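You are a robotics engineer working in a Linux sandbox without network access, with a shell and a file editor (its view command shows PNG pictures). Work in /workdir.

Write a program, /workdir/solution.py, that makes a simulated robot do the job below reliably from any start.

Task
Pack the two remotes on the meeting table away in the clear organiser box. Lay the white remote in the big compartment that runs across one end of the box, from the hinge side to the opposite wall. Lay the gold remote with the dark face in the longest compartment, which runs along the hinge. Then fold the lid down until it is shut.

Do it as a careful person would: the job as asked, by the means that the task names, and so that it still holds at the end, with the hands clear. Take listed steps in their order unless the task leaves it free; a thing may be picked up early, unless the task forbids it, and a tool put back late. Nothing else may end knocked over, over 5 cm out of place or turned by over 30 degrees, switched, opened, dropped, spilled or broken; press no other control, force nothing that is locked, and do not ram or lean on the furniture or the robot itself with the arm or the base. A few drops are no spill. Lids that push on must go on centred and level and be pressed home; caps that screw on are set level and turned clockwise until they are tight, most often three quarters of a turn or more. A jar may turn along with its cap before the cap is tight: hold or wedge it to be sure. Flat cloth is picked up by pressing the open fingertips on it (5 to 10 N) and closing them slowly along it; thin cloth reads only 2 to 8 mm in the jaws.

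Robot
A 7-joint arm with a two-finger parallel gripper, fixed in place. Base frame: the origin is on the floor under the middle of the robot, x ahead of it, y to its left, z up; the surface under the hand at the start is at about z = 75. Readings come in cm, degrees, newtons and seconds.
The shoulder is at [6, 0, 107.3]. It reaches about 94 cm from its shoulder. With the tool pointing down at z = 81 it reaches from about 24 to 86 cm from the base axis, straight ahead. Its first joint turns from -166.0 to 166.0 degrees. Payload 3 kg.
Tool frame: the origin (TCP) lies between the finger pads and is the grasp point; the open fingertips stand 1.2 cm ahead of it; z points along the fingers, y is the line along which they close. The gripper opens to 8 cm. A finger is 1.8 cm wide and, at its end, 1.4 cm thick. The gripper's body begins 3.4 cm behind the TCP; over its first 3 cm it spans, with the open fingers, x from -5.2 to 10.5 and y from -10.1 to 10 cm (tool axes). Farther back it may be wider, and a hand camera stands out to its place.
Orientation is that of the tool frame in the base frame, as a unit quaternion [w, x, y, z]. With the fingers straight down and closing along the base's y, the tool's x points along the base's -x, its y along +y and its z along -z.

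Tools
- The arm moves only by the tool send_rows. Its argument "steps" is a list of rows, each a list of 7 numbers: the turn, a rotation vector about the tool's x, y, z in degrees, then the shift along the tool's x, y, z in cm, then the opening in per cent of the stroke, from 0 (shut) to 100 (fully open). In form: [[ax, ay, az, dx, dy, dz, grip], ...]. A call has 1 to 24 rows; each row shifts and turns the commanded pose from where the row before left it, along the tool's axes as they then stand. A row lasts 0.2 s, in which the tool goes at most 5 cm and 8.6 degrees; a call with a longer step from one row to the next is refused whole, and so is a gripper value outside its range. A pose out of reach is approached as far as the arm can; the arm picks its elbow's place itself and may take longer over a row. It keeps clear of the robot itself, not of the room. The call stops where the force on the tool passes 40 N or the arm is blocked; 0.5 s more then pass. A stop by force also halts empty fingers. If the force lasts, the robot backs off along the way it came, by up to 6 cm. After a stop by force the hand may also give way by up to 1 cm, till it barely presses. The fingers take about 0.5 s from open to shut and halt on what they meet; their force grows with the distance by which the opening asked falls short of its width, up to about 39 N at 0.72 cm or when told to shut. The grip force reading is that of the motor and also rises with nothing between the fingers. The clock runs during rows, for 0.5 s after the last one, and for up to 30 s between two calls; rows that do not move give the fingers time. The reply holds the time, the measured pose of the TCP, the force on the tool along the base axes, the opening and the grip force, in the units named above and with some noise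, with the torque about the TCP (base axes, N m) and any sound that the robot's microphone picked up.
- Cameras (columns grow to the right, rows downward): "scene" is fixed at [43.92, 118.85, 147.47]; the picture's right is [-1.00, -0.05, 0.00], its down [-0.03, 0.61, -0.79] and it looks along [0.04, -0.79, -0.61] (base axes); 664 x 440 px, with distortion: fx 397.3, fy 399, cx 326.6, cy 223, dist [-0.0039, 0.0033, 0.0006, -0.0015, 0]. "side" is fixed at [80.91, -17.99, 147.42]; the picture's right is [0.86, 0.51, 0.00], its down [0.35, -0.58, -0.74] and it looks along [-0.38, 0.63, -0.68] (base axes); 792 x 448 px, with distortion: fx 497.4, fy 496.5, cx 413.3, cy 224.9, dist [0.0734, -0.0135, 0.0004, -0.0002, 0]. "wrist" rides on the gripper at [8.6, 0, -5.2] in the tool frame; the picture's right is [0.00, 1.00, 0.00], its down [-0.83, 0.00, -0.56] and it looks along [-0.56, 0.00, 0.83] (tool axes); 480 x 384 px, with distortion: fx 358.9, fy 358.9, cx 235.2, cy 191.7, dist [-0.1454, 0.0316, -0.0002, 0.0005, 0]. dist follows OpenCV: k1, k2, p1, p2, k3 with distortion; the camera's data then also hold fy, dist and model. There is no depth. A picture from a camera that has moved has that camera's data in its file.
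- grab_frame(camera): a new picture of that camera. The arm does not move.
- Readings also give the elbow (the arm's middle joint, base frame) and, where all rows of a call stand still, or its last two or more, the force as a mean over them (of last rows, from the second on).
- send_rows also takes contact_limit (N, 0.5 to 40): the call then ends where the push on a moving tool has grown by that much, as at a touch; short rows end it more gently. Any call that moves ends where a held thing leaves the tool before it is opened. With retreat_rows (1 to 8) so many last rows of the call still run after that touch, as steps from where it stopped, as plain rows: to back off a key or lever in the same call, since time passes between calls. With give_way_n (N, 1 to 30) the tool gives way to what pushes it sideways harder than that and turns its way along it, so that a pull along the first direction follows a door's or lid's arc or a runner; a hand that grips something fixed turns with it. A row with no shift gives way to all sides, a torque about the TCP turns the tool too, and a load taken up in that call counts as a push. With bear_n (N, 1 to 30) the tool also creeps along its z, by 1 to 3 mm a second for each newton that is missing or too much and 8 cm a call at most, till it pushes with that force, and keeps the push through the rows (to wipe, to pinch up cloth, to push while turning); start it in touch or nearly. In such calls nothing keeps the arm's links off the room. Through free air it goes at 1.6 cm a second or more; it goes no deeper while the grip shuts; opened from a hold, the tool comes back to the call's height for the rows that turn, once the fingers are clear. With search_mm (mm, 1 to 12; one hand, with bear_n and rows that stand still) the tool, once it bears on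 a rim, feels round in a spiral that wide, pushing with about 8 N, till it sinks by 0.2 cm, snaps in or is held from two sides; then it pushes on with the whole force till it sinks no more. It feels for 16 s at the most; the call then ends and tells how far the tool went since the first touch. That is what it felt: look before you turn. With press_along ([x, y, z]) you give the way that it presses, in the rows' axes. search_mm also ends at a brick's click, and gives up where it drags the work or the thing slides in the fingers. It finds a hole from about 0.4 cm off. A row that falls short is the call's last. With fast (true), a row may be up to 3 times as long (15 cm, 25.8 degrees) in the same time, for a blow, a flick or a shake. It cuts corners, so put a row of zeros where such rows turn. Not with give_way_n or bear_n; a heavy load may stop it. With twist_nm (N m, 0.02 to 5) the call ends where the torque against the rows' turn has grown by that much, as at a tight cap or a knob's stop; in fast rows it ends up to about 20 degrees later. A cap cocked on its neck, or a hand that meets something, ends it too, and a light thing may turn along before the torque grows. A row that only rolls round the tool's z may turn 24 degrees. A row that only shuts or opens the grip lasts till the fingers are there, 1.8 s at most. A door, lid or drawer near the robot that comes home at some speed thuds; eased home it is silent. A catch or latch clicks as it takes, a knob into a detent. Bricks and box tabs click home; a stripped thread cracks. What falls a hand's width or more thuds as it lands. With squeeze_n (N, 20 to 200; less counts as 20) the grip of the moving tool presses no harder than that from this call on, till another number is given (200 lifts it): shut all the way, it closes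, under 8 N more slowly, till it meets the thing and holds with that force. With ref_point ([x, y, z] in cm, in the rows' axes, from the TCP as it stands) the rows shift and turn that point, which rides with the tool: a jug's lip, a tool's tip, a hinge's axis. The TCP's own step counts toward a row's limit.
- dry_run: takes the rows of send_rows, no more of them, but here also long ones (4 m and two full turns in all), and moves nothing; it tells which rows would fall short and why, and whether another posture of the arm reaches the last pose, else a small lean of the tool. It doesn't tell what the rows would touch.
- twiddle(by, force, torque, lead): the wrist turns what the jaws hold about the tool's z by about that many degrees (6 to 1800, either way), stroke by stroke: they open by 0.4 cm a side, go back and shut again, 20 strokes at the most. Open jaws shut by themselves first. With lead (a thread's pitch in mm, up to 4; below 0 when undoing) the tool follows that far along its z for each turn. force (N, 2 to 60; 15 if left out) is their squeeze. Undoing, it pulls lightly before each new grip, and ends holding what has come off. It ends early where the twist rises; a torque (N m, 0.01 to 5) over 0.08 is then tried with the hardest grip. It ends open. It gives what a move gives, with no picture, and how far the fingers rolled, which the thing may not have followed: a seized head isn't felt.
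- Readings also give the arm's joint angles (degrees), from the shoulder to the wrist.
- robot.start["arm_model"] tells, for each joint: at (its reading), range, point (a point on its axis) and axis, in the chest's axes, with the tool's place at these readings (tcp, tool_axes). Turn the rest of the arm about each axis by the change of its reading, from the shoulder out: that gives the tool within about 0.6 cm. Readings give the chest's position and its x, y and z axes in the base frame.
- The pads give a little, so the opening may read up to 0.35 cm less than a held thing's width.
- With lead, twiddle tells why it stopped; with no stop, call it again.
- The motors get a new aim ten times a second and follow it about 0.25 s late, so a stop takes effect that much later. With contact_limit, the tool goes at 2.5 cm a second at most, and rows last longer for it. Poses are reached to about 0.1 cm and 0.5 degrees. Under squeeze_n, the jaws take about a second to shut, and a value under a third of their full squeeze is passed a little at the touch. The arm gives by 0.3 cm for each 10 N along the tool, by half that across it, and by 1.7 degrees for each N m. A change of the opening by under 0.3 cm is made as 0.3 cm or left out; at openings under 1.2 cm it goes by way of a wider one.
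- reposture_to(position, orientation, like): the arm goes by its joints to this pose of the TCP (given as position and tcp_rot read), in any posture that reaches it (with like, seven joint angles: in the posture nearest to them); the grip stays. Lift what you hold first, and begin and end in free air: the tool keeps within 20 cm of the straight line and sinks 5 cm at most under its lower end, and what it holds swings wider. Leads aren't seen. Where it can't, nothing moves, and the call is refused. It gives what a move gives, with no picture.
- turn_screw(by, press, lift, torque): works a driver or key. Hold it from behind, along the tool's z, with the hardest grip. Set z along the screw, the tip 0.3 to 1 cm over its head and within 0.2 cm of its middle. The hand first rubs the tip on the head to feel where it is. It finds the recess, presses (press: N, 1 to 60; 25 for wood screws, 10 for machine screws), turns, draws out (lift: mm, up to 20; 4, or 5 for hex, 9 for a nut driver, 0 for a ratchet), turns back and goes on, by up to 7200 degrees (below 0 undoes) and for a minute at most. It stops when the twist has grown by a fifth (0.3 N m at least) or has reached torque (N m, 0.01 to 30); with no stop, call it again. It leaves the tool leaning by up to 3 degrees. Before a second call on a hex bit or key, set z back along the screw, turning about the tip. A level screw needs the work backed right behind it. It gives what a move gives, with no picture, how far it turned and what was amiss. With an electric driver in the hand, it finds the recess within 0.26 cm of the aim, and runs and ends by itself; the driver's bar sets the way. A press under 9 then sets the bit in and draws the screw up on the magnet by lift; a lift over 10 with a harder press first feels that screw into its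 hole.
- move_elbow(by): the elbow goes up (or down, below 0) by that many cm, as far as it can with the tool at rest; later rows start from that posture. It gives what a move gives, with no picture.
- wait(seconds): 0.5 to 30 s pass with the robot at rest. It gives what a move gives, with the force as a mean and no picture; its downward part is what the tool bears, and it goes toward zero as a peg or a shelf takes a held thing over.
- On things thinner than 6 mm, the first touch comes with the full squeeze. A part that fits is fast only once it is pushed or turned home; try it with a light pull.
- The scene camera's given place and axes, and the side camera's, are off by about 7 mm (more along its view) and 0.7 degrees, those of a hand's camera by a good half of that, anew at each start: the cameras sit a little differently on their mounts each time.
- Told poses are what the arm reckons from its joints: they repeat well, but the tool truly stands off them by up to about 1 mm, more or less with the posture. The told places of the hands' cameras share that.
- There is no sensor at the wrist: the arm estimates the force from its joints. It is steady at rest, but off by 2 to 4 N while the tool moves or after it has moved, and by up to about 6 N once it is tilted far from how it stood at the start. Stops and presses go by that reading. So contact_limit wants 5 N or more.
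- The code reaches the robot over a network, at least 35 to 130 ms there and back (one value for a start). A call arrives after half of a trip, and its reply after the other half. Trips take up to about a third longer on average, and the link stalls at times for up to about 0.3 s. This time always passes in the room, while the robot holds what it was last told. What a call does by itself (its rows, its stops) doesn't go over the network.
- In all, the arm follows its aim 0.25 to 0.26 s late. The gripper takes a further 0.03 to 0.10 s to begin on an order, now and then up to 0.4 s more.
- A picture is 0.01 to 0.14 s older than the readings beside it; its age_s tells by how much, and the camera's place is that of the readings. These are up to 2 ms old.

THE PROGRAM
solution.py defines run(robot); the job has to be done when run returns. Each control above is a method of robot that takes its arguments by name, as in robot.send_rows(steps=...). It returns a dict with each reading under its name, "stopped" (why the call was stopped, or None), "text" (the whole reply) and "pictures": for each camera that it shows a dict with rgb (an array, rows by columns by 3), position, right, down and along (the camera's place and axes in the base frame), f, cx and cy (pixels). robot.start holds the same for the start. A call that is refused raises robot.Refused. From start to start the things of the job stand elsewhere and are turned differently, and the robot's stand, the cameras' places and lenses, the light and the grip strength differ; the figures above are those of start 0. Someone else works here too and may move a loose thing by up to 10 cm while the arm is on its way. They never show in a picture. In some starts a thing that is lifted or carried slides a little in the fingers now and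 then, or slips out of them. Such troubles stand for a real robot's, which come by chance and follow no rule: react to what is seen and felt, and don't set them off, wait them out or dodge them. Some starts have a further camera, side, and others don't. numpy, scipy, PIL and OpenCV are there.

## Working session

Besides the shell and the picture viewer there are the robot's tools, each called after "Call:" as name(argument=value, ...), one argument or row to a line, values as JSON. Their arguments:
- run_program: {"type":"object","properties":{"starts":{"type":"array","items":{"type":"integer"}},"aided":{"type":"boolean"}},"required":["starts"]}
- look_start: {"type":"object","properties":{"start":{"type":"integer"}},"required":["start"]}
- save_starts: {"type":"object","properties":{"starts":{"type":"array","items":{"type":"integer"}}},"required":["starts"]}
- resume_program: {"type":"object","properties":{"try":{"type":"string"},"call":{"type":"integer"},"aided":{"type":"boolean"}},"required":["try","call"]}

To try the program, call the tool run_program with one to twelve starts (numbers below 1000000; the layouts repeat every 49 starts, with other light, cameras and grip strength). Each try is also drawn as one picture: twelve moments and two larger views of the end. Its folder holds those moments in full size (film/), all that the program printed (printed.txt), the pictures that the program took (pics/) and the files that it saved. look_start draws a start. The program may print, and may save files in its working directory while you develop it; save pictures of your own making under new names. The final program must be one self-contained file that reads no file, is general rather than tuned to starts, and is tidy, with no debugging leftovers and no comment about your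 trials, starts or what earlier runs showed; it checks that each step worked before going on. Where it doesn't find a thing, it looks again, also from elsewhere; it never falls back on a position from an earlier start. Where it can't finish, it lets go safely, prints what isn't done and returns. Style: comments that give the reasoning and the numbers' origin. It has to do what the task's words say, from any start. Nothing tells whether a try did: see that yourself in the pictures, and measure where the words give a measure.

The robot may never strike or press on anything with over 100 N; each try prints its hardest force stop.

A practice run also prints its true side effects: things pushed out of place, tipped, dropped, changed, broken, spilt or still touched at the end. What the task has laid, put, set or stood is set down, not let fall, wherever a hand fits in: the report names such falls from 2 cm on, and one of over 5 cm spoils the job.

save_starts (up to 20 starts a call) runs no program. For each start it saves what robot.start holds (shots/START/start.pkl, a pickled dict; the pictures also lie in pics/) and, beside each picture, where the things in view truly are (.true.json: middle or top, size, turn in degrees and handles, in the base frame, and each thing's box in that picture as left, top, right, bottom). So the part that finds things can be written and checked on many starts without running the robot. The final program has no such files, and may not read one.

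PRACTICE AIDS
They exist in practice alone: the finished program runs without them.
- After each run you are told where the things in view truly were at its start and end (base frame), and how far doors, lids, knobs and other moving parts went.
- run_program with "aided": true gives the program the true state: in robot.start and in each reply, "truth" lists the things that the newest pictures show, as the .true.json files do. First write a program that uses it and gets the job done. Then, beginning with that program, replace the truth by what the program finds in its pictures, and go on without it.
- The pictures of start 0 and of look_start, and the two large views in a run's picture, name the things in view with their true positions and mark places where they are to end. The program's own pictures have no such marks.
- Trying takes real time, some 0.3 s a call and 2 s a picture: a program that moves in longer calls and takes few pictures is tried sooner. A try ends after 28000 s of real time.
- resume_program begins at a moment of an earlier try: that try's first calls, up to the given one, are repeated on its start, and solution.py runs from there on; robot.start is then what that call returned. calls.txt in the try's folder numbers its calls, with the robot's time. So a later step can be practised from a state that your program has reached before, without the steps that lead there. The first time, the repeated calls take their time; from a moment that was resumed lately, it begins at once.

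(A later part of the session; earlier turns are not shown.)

```bash
cd /workdir/dev; wc -l src/*; cat src/70_job.py
```

```text
   97 src/00_head.py
  107 src/10_shots.py
  109 src/20_box.py
  207 src/30_remotes.py
  189 src/40_room.py
  319 src/50_plan.py
  142 src/60_arm.py
  629 src/70_job.py
 1799 total
# ---------------------------------------------------------------- the job

ASTRAY = 4.0  # how far off a fixed camera's mounting errors can make it see a thing on the table


class Job:
    def __init__(self, robot):
        self.arm = Arm(robot)
        self.fixed = [name for name in robot.start["pictures"] if name != "wrist"]
        self.fix = np.zeros(6)  # the hand camera's true seat on its mount
        self.offsets = {}  # how far each fixed camera sees things from where they are
        self.doubted = None  # the box's pose when a fixed camera last showed it elsewhere
        self.views = []  # the pictures since the last move of a thing
        self.room = None
        self.load = None  # the remote in the fingers and its pose in the tool's frame
        self.taken_at = None  # the tool's pose when it gripped the load
        self.gripped = None  # a picture of the load at that time, and its pose then
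        self.left_at = {}  # where each remote last left the fingers
        self.exit = []  # the way out of the tight place that the hand is in
        self.packed = []
        self.shut = False
        self.swings = self.flips = self.topples = 0

    # ------------------------------------------------------------ moving and looking

    def route(self, start, end, opening, load=None):
        return plan_route(self.room, start, end, opening, *(load or ()))

    def clear_way(self, end):
        way = self.route(self.arm.tool, end, self.arm.opening, self.load)
        return way if way and self.arm.can(way) else None

    def go(self, end):
        """Take the hand, and what it holds, to a pose by a clear way."""
        way = self.clear_way(end)
        if way is None:  # the arm may have worked itself up against its joints' ends
            self.untwist()
            way = self.clear_way(end)
        if way is None:
            raise Mishap("there is no clear way for the hand")
        # The last leg into a tight place is crept, as a brush at speed would send the lid over.
        tight = self.room.clearance(stack([end]), self.arm.opening, *(self.load or ()))[0] < ROOMY
        self.arm.move(way[:-1] if tight else way, 3.0 if self.load else 4.0)
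        if tight:
            self.arm.move([end], 1.0)

    def overhead(self, end):
        """A move round the robot and above everything on the table, for when the box's place is not known."""
        start = self.above(self.arm.tool, max(HIGH - self.arm.tool.p[2], 0))
        swing = bearing(end.p - SHOULDER) - bearing(start.p - SHOULDER)
        turns = np.linspace(0, swing, int(abs(swing) / 50) + 1, endpoint=False)
        self.arm.move([level(*SHOULDER, yaw) @ start.moved(-SHOULDER) for yaw in turns] + [end], 4.0)

    @staticmethod
    def above(tool, height=LIFT):
        return within_reach(tool.moved(height * UP))

    def over(self, tool):
        """Above a pose in the box, on a line parallel to the lid, which leans over it."""
        return tool.moved(self.room.box.R @ [-0.5, 0, LIFT])

    def back_off(self):
        way, self.exit = self.exit, []
        self.arm.move(way, 1.5)

    def reposture(self, end, like):
        """Rise into free air, and go by the joints to a pose there.

        The wrist bends only 33 degrees backwards.  Where it has come to work on that side,
        the hand can rise only if it leans outwards, in line with the forearm.
        """
        tool = self.arm.tool
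        outward = unit((tool.p - SHOULDER) * [1, 1, 0])
        shifts = grid([0, -15], [0, -20, 20], [max(ALOFT - tool.p[2], 0)]) @ self.room.box.R.T
        pointings = (tool.R[:, 2], unit(outward - UP), unit(2 * outward - UP), -UP)
        tops = (within_reach(aimed(tool.p + shift, z, heading(tool) + roll))
                for roll, shift, z in itertools.product((0, -60, 60), shifts, pointings))
        way = next(filter(None, map(self.clear_way, tops)), None)
        if way is None:
            raise Mishap("the hand cannot get up into free air")
        self.arm.move(way, 4.0)
        self.arm.reposture(end, like)

    def untwist(self):
        """Undo the arm's drift from its plain posture, which costs reach and is not allowed for in plans."""
        place = (SHOULDER + 45 * unit((self.arm.tool.p - SHOULDER) * [1, 1, 0])) * [1, 1, 0] + ALOFT * UP
        self.reposture(aimed(place, -UP, 45), plain_posture(aimed(place, -UP, 45)))

    def look(self):
        self.views.append(self.arm.shot("wrist").correct(self.fix))
        return self.views[-1]

    def fixed_shots(self):
        shots = [self.arm.shot(name) for name in self.fixed]
        for name, shot in zip(self.fixed, shots):
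            shot.eye = shot.eye.moved(-self.offsets.get(name, np.zeros(3)))
        self.views += shots
        return shots

    @staticmethod
    def view(target, roll, back=8):
        """A pose above the lid's height whose camera has the target well in view."""
        tool = aimed(np.array([*target[:2], HIGH]), -UP, roll)
        return within_reach(tool.moved(back * tool.R[:, 0]))

    def box_view(self, box, swing=0):
        """The camera stays before the lid, which would hide the box."""
        toward = wrap(bearing(SHOULDER - box.p) - box.yaw - 180)
        return self.view(box([-1, 0, 0]), np.clip(toward + swing, -88, 88) - toward, 12)

    # ------------------------------------------------------------ the box

    def survey(self):
        """Find the box roughly, then exactly from three sides, which calibrates the hand camera."""
        self.arm.open(8)
        fixed = {name: self.arm.shot(name) for name in self.fixed}
        guesses = [pose for _, pose in sorted(sum(map(spot_box, fixed.values()), []), key=lambda guess: -guess[0])]
        sweep = [level(0, 0, 0, yaw) @ level(62, 0, 0, 0) for yaw in (0, 30, 60, 90, -30, -60, -90)]
        for guess in guesses[:3] + sweep:
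            if not 35 < np.linalg.norm((guess.p - SHOULDER)[:2]) < 90:
                continue
            self.overhead(self.box_view(guess))
            shots = [self.look()]
            box, _, met = fit_box(shots, spot_box(shots[0], guess)[0][1], self.fix, calibrate=True)
            if met < 0.45:
                continue
            for swing in (-80, 80):
                self.overhead(self.box_view(box, swing))
                shots.append(self.look())
            box, fix, met = fit_box(shots, box, self.fix, calibrate=True)
            if met > 0.5:
                self.room = self.room or Room(box, STANDING)
                self.room.box, self.fix = box, fix
                for name, shot in fixed.items():
                    close = [pose.p - box.p for _, pose in spot_box(shot, box) if pose.apart(box)[0] < ASTRAY]
                    self.offsets[name] = close[0] if close else np.zeros(3)
                return
        raise GiveUp("the box was not found")

    def refit_box(self, shot):
        """Follow the light box, which any touch may have shifted."""
        for guess in (lambda: self.room.box, lambda: spot_box(shot, self.room.box)[0][1]):
            box, _, met = fit_box([shot], guess(), self.fix)
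            log('   met', met, box.p, box.yaw)
            if met > 0.4:
                self.room.box = box
                return True
        return False

    def check_box(self):
        """Make sure that no fixed camera shows the box elsewhere, for when the hand camera cannot see it."""
        if self.doubted and self.doubted.apart(self.room.box)[0] < 1:
            return  # the hand camera has since proved the fixed ones wrong
        for shot in self.fixed_shots():
            area, score, _ = scan_box(shot, self.room.box)
            # A wall's foot shows up to 2.5 from its rim, and may pass for it.  A hidden box scores under 0.7.
            here = score[np.linalg.norm(area - self.room.box.p, axis=-1) < 2.5].max()
            log('   boxcheck', score.max(), here)
            if score.max() > 0.8 and here < 0.85 * score.max():
                self.doubted = self.room.box
                raise Mishap("the box has been moved")

    def inspect(self):
        """See where the box stands now, whether its lid is down, and what lies in its place."""
        self.views = []
        if self.arm.twisted:
            self.untwist()
        self.go(self.box_view(self.room.box))
        self.arm.open(8)
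        shot = self.look()
        if not self.refit_box(shot):
            self.survey()
            self.overhead(self.box_view(self.room.box))
            shot = self.look()
        # The label rises 0.3 for each degree that the lid stays open.
        label = self.room.box @ LABEL_SHUT
        likeness, seen = max((fit_remote([shot], LABEL, label.moved(rise * UP), [0, 2]) for rise in range(4)),
                             key=lambda fit: fit[0])
        log('   label', likeness, label.local(seen.p))
        self.room.lid = FOLDED if likeness > 0.55 else FALLEN if lid_has_fallen(shot, self.room.box) else STANDING
        log('   lid seen', self.room.lid)
        self.shut = self.room.lid == FOLDED and seen.p[2] - label.p[2] < 0.5
        if self.room.lid != FOLDED:
            self.packed = [remote for remote in (WHITE, GOLD) if self.in_place(remote, shot)]

    def in_place(self, remote, shot):
        """Whether a remote shows lying on the floor of its compartment."""
        xs, ys = self.room.box(BAYS[remote.name][0])[:2, None] + np.arange(-20, 20, 0.2)
        likeness, pose = spot_remote(shot, remote, sheet(xs, ys, FLOOR + THICK), 3)[0]
        log('   in place', remote.name, likeness, self.room.box.local(pose.p))
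        if likeness > 0.62:
            self.room.remotes[remote.name] = pose
        return likeness > 0.62 and self.inside(remote, pose)

    def inside(self, remote, pose):
        """Whether a remote rests on its compartment's floor, low enough for the lid to shut over it."""
        middle, half, _ = BAYS[remote.name]
        corners = self.room.box.local(pose(remote_points(remote)))
        return (outside(corners - middle, half, 0).max() < 0.6
                and corners[:, 2].min() > FLOOR - 1 and corners[:, 2].max() < RIM - 0.2)

    # ------------------------------------------------------------ finding a remote

    def sightings(self, remote, shots):
        """Where the fixed cameras suggest that a remote lies, the likeliest first."""
        xs, ys = self.room.box.p[:2, None] + np.arange(-65, 65, 0.25)
        return distinct([fit for shot in shots for fit in spot_remote(shot, remote, sheet(xs, ys, FACE), 4)
                         if 15 < np.linalg.norm((fit[1].p - SHOULDER)[:2]) < 105], 6)

    def looks_at(self, place, back=8):
        """Pictures of a place, from one side after the other."""
        for roll in (0, 75, -75, 150):
            way = self.clear_way(self.view(place, roll, back))
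            if way:
                self.arm.move(way, 4.0)
                yield self.look()

    def examine(self, remote, near, again=True):
        """If the remote lies near there, the side of it that shows and its pose.

        One view will do for a remote that lies flat and face up; a fallen one takes two.
        """
        xs, ys = near[:2, None] + np.arange(-26, 26, 0.2)
        shots = []
        for shot in itertools.islice(self.looks_at(near), 2):
            shots.append(shot)
            if len(shots) == 1:
                likeness, pose = spot_remote(shot, remote, sheet(xs, ys, FACE), 3)[0]
                log('   examine', remote.name, likeness, self.room.box.local(pose.p))
                if likeness > 0.75 and self.on_table(remote, pose):
                    return remote, pose
        fits = self.fallen(shots, remote, [level(*near[:2], z, 0) for z in (FACE, FACE + 3, RIM + THICK + 0.5)])
        by_box = outside(self.room.box.local(near) - BOX_MIDDLE, BOX_HALF, 2) < 8
        if by_box and all(fit[0] < 0.8 for fit in fits):  # one end on the rim tilts it by 20 to 40 degrees
            slopes = [level(*near[:2], RIM, yaw) @ Pose(np.zeros(3), turn([0, 27, 0])) for yaw in range(0, 360, 45)]
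            fits += self.fallen(shots, remote, slopes)
        if not fits:
            return None
        _, side, pose = max(fits, key=lambda fit: fit[0])
        log('   examine free', remote.name, _, (self.room.box.local(pose.p), pose.R[2]), 'BACK' * (side is not remote))
        if np.linalg.norm((pose.p - near)[:2]) > 12 and again:  # it may have shown in one view only
            return self.examine(remote, pose.p, again=False)
        if self.on_table(remote, pose):
            pose = fit_remote(shots, side, level(*pose.p[:2], FACE, pose.yaw), FLAT)[1]
        return side, pose

    def examine_standing(self, remote):
        """The same for a remote that has come to stand on a long edge where it left the fingers.
        The camera keeps further back, to see its sides."""
        near = self.left_at.get(remote.name)
        fits = [] if near is None else list(fit_standing(list(self.looks_at(near, 15)), remote, near))
        fits.sort(key=lambda fit: (fit[1] is remote, fit[0]))  # seen aslant, keys may pass for the sticker
        return fits[-1][1:] if fits else None

    def fallen(self, shots, remote, planes):
        """The fits of a fallen remote, less backs on a packed one, whose keys may pass for the sticker."""
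        others = [self.room.remotes[other.name] for other in self.packed]
        return [(likeness, side, pose) for likeness, side, pose in fit_fallen(shots, remote, planes)
                if side is remote or all(np.linalg.norm((pose.p - other.p)[:2]) > 8 for other in others)]

    def on_table(self, remote, pose):
        body = self.room.box.local(pose(remote_points(remote)))
        return body[:, 2].max() < FACE + 1.5 and outside(body - BOX_MIDDLE, BOX_HALF, 2).min() > -0.7

    def find(self, remote):
        """Look where the remote was last, where the fixed cameras suggest, then all round the box."""
        shots = self.fixed_shots()
        guesses = {other.name: self.sightings(other, shots) for other in (WHITE, GOLD) if other not in self.packed}
        places = [pose.p for pose in guesses[remote.name][:3]]
        if remote.name in self.room.remotes:
            places.insert(0, self.room.remotes[remote.name].p)
        self.room.remotes.update({name: poses[0] for name, poses in guesses.items() if poses})
        places += list(self.room.box(grid([-20, 0, 20], [10, 35, -15], [0])))
        for i, place in enumerate(places):
            if all(np.linalg.norm((place - other)[:2]) > 6 for other in places[:i]):
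                found = self.examine(remote, place) or (i == 0 and self.examine_standing(remote))
                if found:
                    self.room.remotes[remote.name] = found[1]
                    return found
        raise GiveUp(f"the {remote.name} remote was not found")

    # ------------------------------------------------------------ handling a remote
< truncated lines 292-314 >
....width))
        self.go(self.hover(remote, pose, tool, opening))
        likeness, seen = fit_remote([self.look()], remote, pose, FLAT)
        shift, twist = seen.apart(pose)
        log('   close look', likeness, shift, twist)
        if likeness < 0.42 or shift > 0.9 or twist > 3:
            raise Mishap(f"the {remote.name} remote is no longer where it was")
        tool = seen @ pose.inverse() @ tool
        self.exit = [self.above(tool)]
        return seen, tool

    def take(self, remote, pose, grip):
        arm = self.arm
        pose, tool = self.approach(remote, pose, grip.tool, grip.opening)
        arm.move([self.above(tool, 3)], 1.5)
        if arm.feel(tool) > 0.35:
            raise Mishap("the fingers met something on their way down")
        arm.open(0)
        if abs(arm.opening - remote.width + 0.1) > 0.35:
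            arm.open(grip.opening)
            raise Mishap(f"the fingers did not close squarely on the {remote.name} remote")
        shot = self.look()
        self.taken_at = arm.tool_at(shot)
        held = settled(self.taken_at.inverse() @ pose)
        self.load, self.gripped = (remote, held), (shot, self.taken_at @ held)
        log('   grip', grip.along, grip.bite, grip.opening, held.p, 'blind' if grip.blind else '')
        self.back_off()

    def slid(self):
        """Compare the load with its picture at the grip; True if it has slid in the fingers."""
        remote, held = self.load
        shot = self.look()
        tool = self.arm.tool_at(shot)
        for droop in (0, 10, -10, 22, -22):  # about the line between the pads
            guess = tool @ Pose(np.zeros(3), turn([0, droop, 0])) @ held
            likeness, pose = fit_remote([shot], remote, guess, GRIPPED, (0.3, 0.1, 0.04), self.gripped)
            seen = tool.inverse() @ pose
            log('   in hand', likeness, held.local(seen.p), turn_between(held.R, seen.R))
            if likeness > 0.65:
                break
        else:
            raise Mishap(f"the {remote.name} remote has slid out of sight")
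        if np.all(np.less(seen.apart(held), (0.15, 1.5))):  # the fit's own scatter stays under half of this
            return False
        self.load = remote, seen
        return True

    def unload(self):
        """Note that the load has left the fingers here."""
        (remote, held), self.load = self.load, None
        pose = self.room.remotes[remote.name] = self.arm.tool @ held
        self.left_at[remote.name] = pose.p

    def let_go(self, opening):
        self.arm.open(opening, rows=3)
        self.unload()
        self.back_off()

    def set_down(self, tool, *then):
        """Lower the load on to the table, and go on from there through the poses then."""
        arm = self.arm
        self.go(self.above(tool, 4))
        self.exit = [self.above(tool)]
        arm.feel(tool)
        if then:
            early = max(arm.tool.p[2] - tool.p[2], 0)
            arm.move([pose.moved(early * UP) for pose in then], 0.8)
            self.exit = [self.above(arm.tool)]
        self.let_go(self.load[0].width + 1.2)

    def laying_from(self, start, before, remote, held):
        """A laying that the arm can reach from start, after the poses before; a half turn of the
        hand is worth 0.4 of height."""
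        layings = plan_layings(self.room, remote, held)
        for _, laying in sorted(layings, key=lambda entry: entry[0] + 0.4 * start.apart(entry[1])[1] / 180):
            carry = self.route(start, self.over(laying), remote.width, (remote, held))
            if carry and self.arm.can(before + carry + [laying]):
                log('   laying height', _)
                return laying
        return None

    def pack(self, remote, pose, grips):
        """Take a remote straight into its compartment; False if no grip allows that."""
        least = 0.75 if remote is WHITE else 1  # held nearer its middle, it could not be laid as low
        # A hand that leans over the remote has its camera too close to it to see it slide.
        for grip in [grip for grip in grips if abs(grip.along) >= least and grip.lean > -15 and not grip.blind][:12]:
            way, held = self.way_to(remote, pose, grip.tool, grip.opening), settled(grip.tool.inverse() @ pose)
            laying = way and self.laying_from(self.above(grip.tool), way, remote, held)
            if laying:
                break
        else:
            return False
        self.take(remote, pose, grip)
        self.check_box()
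        arrived = False
        for _ in range(6):
            if self.slid():
                laying = self.laying_from(self.arm.tool, [], *self.load)
                if laying is None:
                    raise Mishap(f"the {remote.name} remote slid too far in the fingers")
            elif arrived:
                break
            self.go(self.over(laying))
            arrived = True
        self.exit = [self.over(laying)]
        if self.arm.feel(laying) > 0.8 or fall(self.arm.tool @ self.load[1]) > 4.5:
            raise Mishap("the hand met something above the compartment")
        self.let_go(remote.width + RELEASE)
        return True

    def stage(self, remote, pose, grips, flip=False):
        """Carry a remote to where it can be gripped well; False if it cannot be taken."""
        wood = Wood(self.views, self.room.box)
        tries = 64 if flip else 16  # few places leave the joints room for a flip
        for grip in grips[:12]:
            way, held = self.way_to(remote, pose, grip.tool, grip.opening), settled(grip.tool.inverse() @ pose)
            ending = plan_flip(remote, held) if flip else [held.inverse()]
            for tools in itertools.islice(plan_staging(self.room, remote, ending, wood), tries if way else 0):
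                carry = self.route(self.above(grip.tool), self.above(tools[0], 4), remote.width, (remote, held))
                if (carry and (not flip or self.arm.margin(way + carry + tools) > 8)
                        and self.arm.can(way + carry + tools[::3])):
                    log('   stage', flip, grip.lean, grip.along, self.room.box.local(tools[-1].p), tools[0].R[:, 2], self.arm.margin(way + carry + tools))
                    self.take(remote, pose, grip)
                    self.set_down(*tools)
                    return True
        return False

    def slide(self, remote, pose):
        """Drag a remote by the fingertips to where it can be gripped well; False if there is no way."""
        arm = self.arm
        plans = plan_slide(self.room, remote, pose, Wood(self.views, self.room.box))
        for press, shift in itertools.islice(plans, 16):
            way = self.way_to(remote, pose, press, 0)
            if way and arm.can(way + [press.moved(shift)]):
                break
        else:
            return False
        log('   slide', pose.local(press.p), press.R[2], self.room.box.R.T @ shift)
        pose, press = self.approach(remote, pose, press, 0)
        arm.open(0)
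        arm.move([self.above(press, 1.5)], 1.5)
        if not 0.45 < arm.feel(press.moved(-1.3 * UP), 0.3) < 1.9:
            raise Mishap(f"the fingertips did not come down on the {remote.name} remote")
        arm.drag(shift)
        self.room.remotes[remote.name], self.exit = pose.moved(shift), [self.above(arm.tool)]
        self.back_off()
        return True

    def topple(self, remote, side, pose):
        """Tip over a remote that stands on a long edge; False if there is no way."""
        arm = self.arm
        self.topples += 1
        plans = plan_topple(self.room, remote, pose, pose.R[:, 2] * (-1 if side is remote else 1))
        for press, stroke in plans if self.topples <= 4 else []:
            start = press.moved(-2 * press.R[:, 2])
            way = self.route(arm.tool, start, 0)
            if way and arm.can(way + [press, press.moved(stroke)]):
                break
        else:
            return False
        log('   topple', self.room.box.local(press.p), press.R[:, 2], stroke)
        arm.open(0)
        self.go(start)
        self.exit = [start]
        arm.feel(press.moved(0.4 * UP))
        if not 0.1 < arm.feel(press.moved(-0.8 * UP), 0.3) < 1.1:
            raise Mishap(f"the fingertips did not come down on the {remote.name} remote")
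        press = arm.tool.moved(-0.25 * UP)  # after a touch the hand barely presses; this makes it about 8 N
        arm.move([press, press, press.moved(stroke)], 0.4)
        self.exit = [self.over(arm.tool)]
        self.back_off()
        return True

    def advance(self, remote):
        """Take the next step that brings a remote nearer to its compartment; False if it lies there."""
        if remote in self.packed:
            return False
        side, pose = self.find(remote)
        if abs(pose.R[2, 1]) > 0.95:
            if self.topple(remote, side, pose):
                return True
            print(f"Not done: the {remote.name} remote could not be laid flat")
            if not self.inside(remote, pose):
                raise GiveUp(f"the {remote.name} remote cannot be gripped as it stands")
        if self.inside(remote, pose):
            self.packed.append(remote)
            return False
        room, flat = self.room, self.on_table(remote, pose)
        grips = plan_grips(room, side, pose)
        deep = [grip for grip in grips if grip.bite > 1.1]
        if side is not remote and self.flips < 4:
            self.flips += 1
            if self.stage(side, pose, flip_grips(grips), flip=True) or self.stage(side, pose, grips):
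                return True
        if room.lid == FOLDED and flat and plan_grips(room.with_lid(STANDING), side, pose, sure=True):
            self.swing_lid(down=False)
        elif not ((self.stage if room.lid == FOLDED else self.pack)(side, pose, deep)
                  or (flat and side is remote and self.slide(remote, pose))  # a press on its back would work its keys
                  or self.stage(side, pose, grips)):
            if room.lid == FOLDED or not flat:
                raise Mishap(f"the hand cannot get at the {remote.name} remote")
            self.inspect()
            self.fold_lid()  # it bars the arm's way
        return True

    # ------------------------------------------------------------ the lid

    def begin_swing(self, swings, opening):
        """Go to the start of a way at the lid, and return that way.  Of the clear ones among swings,
        given as (rank, way), it is the highest in rank that leaves the joints 10 degrees to spare."""
        self.swings += 1
        if self.swings > 7:
            raise GiveUp("the lid does not follow the hand")
        options = []
        for rank, swing in swings:
            top = self.above(swing[0], ALOFT - swing[0].p[2])
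            hand = stack(swing)(np.r_[HOUSING, finger_points(opening)])
            if overreach(stack(swing)).max() < -1 and self.room.remote_gap(hand).min() > 0.6:
                way = self.route(top, swing[0], opening)
                if way:
                    margin, posture = self.arm.joints.best_start([top] + way + swing[1:])
                    options.append(((min(margin, 10), rank, margin), top, posture, way, swing))
        if not options:
            raise GiveUp("the lid is out of reach")
        _, top, posture, way, swing = max(options, key=lambda option: option[0])
        log('   hold', _[1], _[2], posture, swing[0].R[2])
        self.reposture(top, posture)
        self.check_box()
        if not self.arm.can(way + swing[1::2] + swing[-1:]):
            raise Mishap("the arm cannot follow the lid")
        self.arm.open(opening)
        self.arm.move(way)
        return swing

    def swing_lid(self, down):
        """Carry the lid on one finger between standing and shut."""
        arm = self.arm
        swing = self.begin_swing([(hold.lean, plan_swing(self.room.box, hold, down)) for hold in HOLDS], FORK_GAP)
        if down:
            arm.move(swing[1:3], 1.5)
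            arm.move(swing[3:-5], 0.8)
            arm.move(swing[-5:], 0.3)
        else:
            arm.move(swing[1:6], 0.3)
            arm.move(swing[6:-3], 0.8)
            arm.move(swing[-3:-1], 0.25)
            arm.move(swing[-1:], 1.0)
        self.room.lid = FOLDED if down else STANDING

    def raise_lid(self):
        """Bring the lid back from where it has fallen; slowly at the top, or it would swing on."""
        arm = self.arm
        swing = self.begin_swing([(-skew, plan_raise(self.room.box, side, skew))
                                  for side in (-1, 1) for skew in (12, 18, 24)], FORK_GAP)
        self.exit = swing[1::-1]
        if max(arm.feel(pose) for pose in swing[1:3]) > 0.5:
            raise Mishap("the fingers met something on their way under the lid")
        self.exit = []
        arm.move(swing[3:-4], 0.6)
        arm.move(swing[-4:-2], 0.15)
        arm.move(swing[-2:], 1.0)
        self.room.lid = STANDING

    def fold_lid(self):
        """Take the lid's next step towards shut."""
        if self.room.lid == FALLEN:
            self.raise_lid()
        else:
            self.swing_lid(down=True)

    # ------------------------------------------------------------ the whole

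    def recover(self):
        """After a mishap: lift the hand clear, and put back what it still holds."""
        if self.load:
            self.arm.open(0)
            if self.arm.opening < 1:
                self.unload()
        self.back_off()
        if self.load:
            self.set_down(self.taken_at)

    def abandon(self):
        """Leave the hand empty and clear: put its load back, or failing that straight down."""
        try:
            self.recover()
        except (Mishap, self.arm.robot.Refused):
            if self.load:
                self.exit = [self.arm.tool]
                self.arm.feel(self.arm.tool.moved((TABLE - self.arm.tool.p[2]) * UP))
                self.let_go(self.load[0].width + RELEASE)

    def undone(self):
        return [f"the {remote.name} remote is not in its compartment"
                for remote in (WHITE, GOLD) if remote not in self.packed] + ["the lid is not shut"] * (not self.shut)

    def run(self):
        self.survey()
        mishaps = 0
        for _ in range(45):
            try:
                self.recover()
                self.inspect()
                if self.advance(WHITE) or self.advance(GOLD):
                    continue
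                if self.shut:
                    return
                self.fold_lid()
            except (Mishap, self.arm.robot.Refused) as mishap:
                print("Mishap:", mishap)
                mishaps += 1
                if mishaps > 20:
                    break
        raise GiveUp("too many steps went wrong")


def run(robot):
    job = Job(robot)
    try:
        job.run()
    except (GiveUp, Mishap, robot.Refused) as why:
        print("Giving up:", why)
        with contextlib.suppress(Mishap, robot.Refused):
            job.abandon()
        print("Not done:", "; ".join(job.undone()))
```

```bash
cd /workdir/dev; cat src/60_arm.py
```

```text
# ---------------------------------------------------------------- the arm

def plain_posture(tool):
    """Rough joint angles for a tool that points down: the elbow up, the forearm not rolled."""
    return np.array([bearing(tool.p - SHOULDER), 0, 0, 110, 0, 70, -heading(tool)])


class Joints:
    """A model of the arm, to foresee how its joints will run."""

    def __init__(self, start):
        model = {name: np.array(value, float) for name, value in start["arm_model"].items()}
        chest = Pose(np.array(start["chest position"], float), np.transpose(start["chest axes"]))
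        self.at, self.range = model["at"], model["range"]
        self.points, self.axes = chest(model["point"]), unit(model["axis"]) @ chest.R.T
        self.tool = chest @ Pose(model["tcp"], model["tool_axes"].T)

    def towards(self, postures, goal):
        """A step of each posture towards a tool pose by the least change, as the arm takes it."""
        link, points, axes = level(0, 0, 0, 0), [], []
        for point, axis, change in zip(self.points, self.axes, (postures - self.at).T):
            R = turn(np.outer(change, axis))
            link = link @ Pose(point - R @ point, R)
            points.append(link([point])[:, 0])
            axes.append(link.R @ axis)
        tool = link @ self.tool
        motion = np.concatenate([np.cross(axes, tool.p - points) / 100, axes], axis=2).swapaxes(0, 1)
        miss = np.c_[(goal.p - tool.p) / 100, Rotation.from_matrix(goal.R @ tool.R.swapaxes(1, 2)).as_rotvec()]
        change = np.degrees(miss[:, None] @ np.linalg.pinv(motion))[:, 0]
        return postures + change / np.maximum(np.abs(change).max(axis=1, keepdims=True) / 15, 1)

    def margins(self, postures, way):
        """The fewest degrees to spare in any joint as the arm follows a way from each posture.
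        Racing joints, as by a straight wrist, count against it."""
        margins = np.full(len(postures), np.inf)
        for pose in fill(way, 1.5, 3):
            last, postures = postures, self.towards(self.towards(postures, pose), pose)
            spare = np.minimum(postures - self.range[:, 0], self.range[:, 1] - postures).min(axis=1)
            margins = np.minimum(margins, spare - np.abs(postures - last).max(axis=1))
        return margins

    def best_start(self, way):
        """The greatest margin along a way, and the posture to start it in."""
        postures = plain_posture(way[0]) + np.outer(range(-80, 81, 8), [-0.8, 0, 1, 0, 0, 0, 0])
        for _ in range(20):
            postures = self.towards(postures, way[0])
        margins = minimum_filter1d(self.margins(postures, way), 3)  # the arm only comes near a posture
        return margins.max(), postures[margins.argmax()]


class Arm:
    """Moves through poses given in the base frame."""

    def __init__(self, robot):
        self.robot = robot
        self.reading = robot.start
        self.joints = Joints(robot.start)
        self.order = 100.0  # the opening last asked for, in per cent
        self.from_camera = Shot(robot.start["pictures"]["wrist"]).told.inverse() @ self.tool

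    @property
    def tool(self):
        w, x, y, z = self.reading["tcp_rot"]
        return Pose(np.array(self.reading["position"], float), Rotation.from_quat([x, y, z, w]).as_matrix())

    @property
    def opening(self):
        return self.reading["grip_width"]

    @property
    def twisted(self):
        """Whether the upper arm or the forearm has rolled far from the plain posture."""
        angles = self.reading["joint angles"]
        return abs(angles[2]) > 28 or abs(angles[4]) > 90

    def rows(self, way):
        return [[*map(float, np.r_[turn_between(a.R, b.R), a.local(b.p)]), self.order]
                for a, b in zip([self.tool] + way, way)]

    def can(self, poses):
        """Whether the arm itself reaches all along the way through poses."""
        for step in (8, 12, 20, 40, 400):
            way = fill([self.tool] + poses, step, min(step * 4, 100))
            if len(way) <= 24:
                break
        try:
            return "would fall short" not in self.robot.dry_run(steps=self.rows(way[:24]))["text"]
        except self.robot.Refused:
            return False

    def margin(self, poses):
        return self.joints.margins(np.array([self.reading["joint angles"]], float), [self.tool] + poses)[0]

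    def send(self, rows, **options):
        """False if the rows ended at a touch that contact_limit was waiting for."""
        self.reading = self.robot.send_rows(steps=rows, **options)
        why = self.reading["stopped"]
        if why and "as much as was asked" not in why:
            raise Mishap(why)
        return not why

    def move(self, poses, step=3.0, exact=True, **options):
        """Go through poses in rows of step cm."""
        way = fill([self.tool] + poses, step, 6.0)
        for first in range(0, len(way), 22):
            part = way[first:first + 22]
            if not self.send(self.rows(fill([self.tool, part[0]], 4, 7)[:3] + part[1:]), **options):
                return
            miss, twist = self.tool.apart(part[-1])
            if exact and (miss > 1 or twist > 4):
                raise Mishap("the arm fell short of its way")

    def feel(self, pose, step=0.5):
        """Go slowly to a pose but stop at a touch; the distance left.

        The limit lies above the 4 N by which the force reading is off in motion.
        """
        self.move([pose], step, exact=False, contact_limit=7)
        return self.tool.apart(pose)[0]

    def drag(self, shift):
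        """Shift level while bearing down with 8 N, which the reading's error cannot undo."""
        count = int(np.ceil(np.linalg.norm(shift) / 0.6))
        rows = [[0, 0, 0, 0, 0, 0, self.order]] * 4 + self.rows([self.tool.moved(shift / count)]) * count
        for first in range(0, len(rows), 24):
            self.send(rows[first:first + 24], bear_n=8, press_along=list(map(float, -self.tool.R[2])))

    def reposture(self, tool, like):
        x, y, z, w = map(float, Rotation.from_matrix(tool.R).as_quat())
        self.reading = self.robot.reposture_to(position=list(map(float, tool.p)), orientation=[w, x, y, z],
                                               like=list(map(float, like)))

    def open(self, width, rows=1):
        self.order = float(np.clip(width / 8 * 100, 0, 100))
        self.send([[0, 0, 0, 0, 0, 0, self.order]] * rows)

    def shot(self, camera):
        return Shot(self.robot.grab_frame(camera=camera)["pictures"][camera])

    def tool_at(self, shot):
        """The tool's pose in a hand-camera picture; it may have crept since the last reading."""
        return shot.told @ self.from_camera
```

```bash
cd /workdir/dev; cat x51.py; cat build.sh; ls ../runs/076_start248 ../runs/076_start248/pics ../runs/076_start248/film; sed -n 1,40p ../runs/076_start248/calls.txt | cut -c1-100 | tr '\n' ';'; sed -n 288,318p src/70_job.py
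```

```text
def run(robot):
    spy = Spy(robot); pics = {}
    for cam in ('scene', 'side', 'wrist'):
        try: pics[cam] = spy.grab_frame(camera=cam)['pictures'][cam]
        except robot.Refused: pass
    spy.start = dict(robot.start, pictures=pics)
    _survey = Job.survey
    def first(self):
        if self.room is None:
            self.room = Room(spy.box(), STANDING); self.untwist()
        _survey(self)
    Job.survey = first
    _run(spy)
#!/bin/bash
cd /workdir/dev; python3 - "$@" <<'P'
import glob,sys,re
s='\n\n'.join(open(f).read().rstrip('\n')+'\n' for f in sorted(glob.glob('src/*.py')))
if sys.argv[1:]!=['final']: s+=open('tail.py').read()+''.join(open(f).read() for f in sys.argv[1:])
else: s=re.sub(r'(?m)^ *log\(.*\n','',s)
compile(s,'s','exec'); open('../solution.py','w').write(s); print(s.count('\n'),'lines')
P
../runs/076_start248:
calls.txt
film
film.png
pics
printed.txt
solution.py

../runs/076_start248/film:
00_0s.png
01_19s.png
02_43s.png
03_66s.png
04_89s.png
05_108s.png
06_132s.png
07_178s.png
08_202s.png
09_268s.png
10_325s.png
11_356s.png

../runs/076_start248/pics:
000_scene.json
000_scene.png
000_side.json
000_side.png
000_wrist.json
000_wrist.png
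002_scene.json
002_scene.png
003_side.json
003_side.png
006_wrist.json
006_wrist.png
008_wrist.json
008_wrist.png
012_wrist.json
012_wrist.png
017_wrist.json
017_wrist.png
018_scene.json
018_scene.png
019_side.json
019_side.png
023_wrist.json
023_wrist.png
030_wrist.json
030_wrist.png
042_wrist.json
042_wrist.png
043_scene.json
043_scene.png
044_side.json
044_side.png
048_wrist.json
048_wrist.png
056_wrist.json
056_wrist.png
067_wrist.json
067_wrist.png
068_scene.json
068_scene.png
069_side.json
069_side.png
073_wrist.json
073_wrist.png
077_wrist.json
077_wrist.png
081_wrist.json
081_wrist.png
088_wrist.json
088_wrist.png
092_wrist.json
092_wrist.png
094_scene.json
094_scene.png
095_side.json
095_side.png
096_wrist.json
096_wrist.png
100_wrist.json
100_wrist.png
104_wrist.json
104_wrist.png
109_wrist.json
109_wrist.png
117_wrist.json
117_wrist.png
118_scene.json
118_scene.png
119_side.json
119_side.png
123_wrist.json
123_wrist.png
126_wrist.json
126_wrist.png
127_scene.json
127_scene.png
128_side.json
128_side.png
131_wrist.json
131_wrist.png
138_wrist.json
138_wrist.png
142_wrist.json
142_wrist.png
144_scene.json
144_scene.png
145_side.json
145_side.png
146_wrist.json
146_wrist.png
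150_wrist.json
150_wrist.png
158_wrist.json
158_wrist.png
159_scene.json
159_scene.png
160_side.json
160_side.png
163_wrist.json
163_wrist.png
166_wrist.json
166_wrist.png
171_scene.json
171_scene.png
172_side.json
172_side.png
188_wrist.json
188_wrist.png
1 0.8 s send_rows;2 0.9 s grab_frame;3 0.9 s grab_frame;4 9.6 s send_rows;5 9.7 s grab_frame;6 14.2 s send_rows;7 14.3 s grab_frame;8 19.3 s send_rows;9 20.8 s send_rows;10 20.9 s grab_frame;11 22.0 s dry_run;12 24.7 s send_rows;13 25.5 s send_rows;14 25.6 s grab_frame;15 29.0 s grab_frame;16 29.2 s grab_frame;17 42.6 s dry_run;18 44.9 s send_rows;19 45.0 s grab_frame;20 48.5 s dry_run;21 48.6 s dry_run;22 49.6 s send_rows;23 49.7 s dry_run;24 52.3 s send_rows;25 52.4 s grab_frame;26 53.5 s send_rows;27 55.1 s send_rows;28 57.2 s send_rows;29 60.3 s send_rows;30 61.9 s send_rows;31 62.0 s dry_run;32 64.9 s send_rows;33 66.1 s send_rows;34 66.1 s grab_frame;35 69.5 s grab_frame;36 69.6 s grab_frame;37 82.9 s dry_run;38 85.3 s send_rows;39 85.3 s grab_frame;40 87.3 s dry_run;        middled = backed.moved((pose.p - tool.p) * 0.6)
        options = []
        for stop in map(within_reach, (middled, middled.moved(off_lid), backed, tool.moved(9 * UP))):
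            way = fill([stop, stop, self.above(tool, 3), tool], 0.5, 4)
            gaps = self.room.clearance(stack(way), opening, remote)
            if gaps.min() > 0.2:
                options.append((round(np.minimum(gaps[:10], 1).mean(), 1), stop))
        return max(options, key=lambda option: option[0], default=(0, None))[1]

    def way_to(self, remote, pose, tool, opening):
        """The way from here down to a pose at a remote, if it is clear and in reach."""
        stop = self.hover(remote, pose, tool, opening)
        way = stop and self.route(self.arm.tool, stop, opening)
        return way + [tool] if way and self.arm.can(way + [tool]) else None

    def approach(self, remote, pose, tool, opening):
        """Stop above a remote for a last look, in case it has been moved; correct tool by it."""
        self.arm.open(max(opening, remote.width))
        self.go(self.hover(remote, pose, tool, opening))
        likeness, seen = fit_remote([self.look()], remote, pose, FLAT)
        shift, twist = seen.apart(pose)
        log('   close look', likeness, shift, twist)
        if likeness < 0.42 or shift > 0.9 or twist > 3:
            raise Mishap(f"the {remote.name} remote is no longer where it was")
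        tool = seen @ pose.inverse() @ tool
        self.exit = [self.above(tool)]
        return seen, tool

    def take(self, remote, pose, grip):
        arm = self.arm
        pose, tool = self.approach(remote, pose, grip.tool, grip.opening)
```

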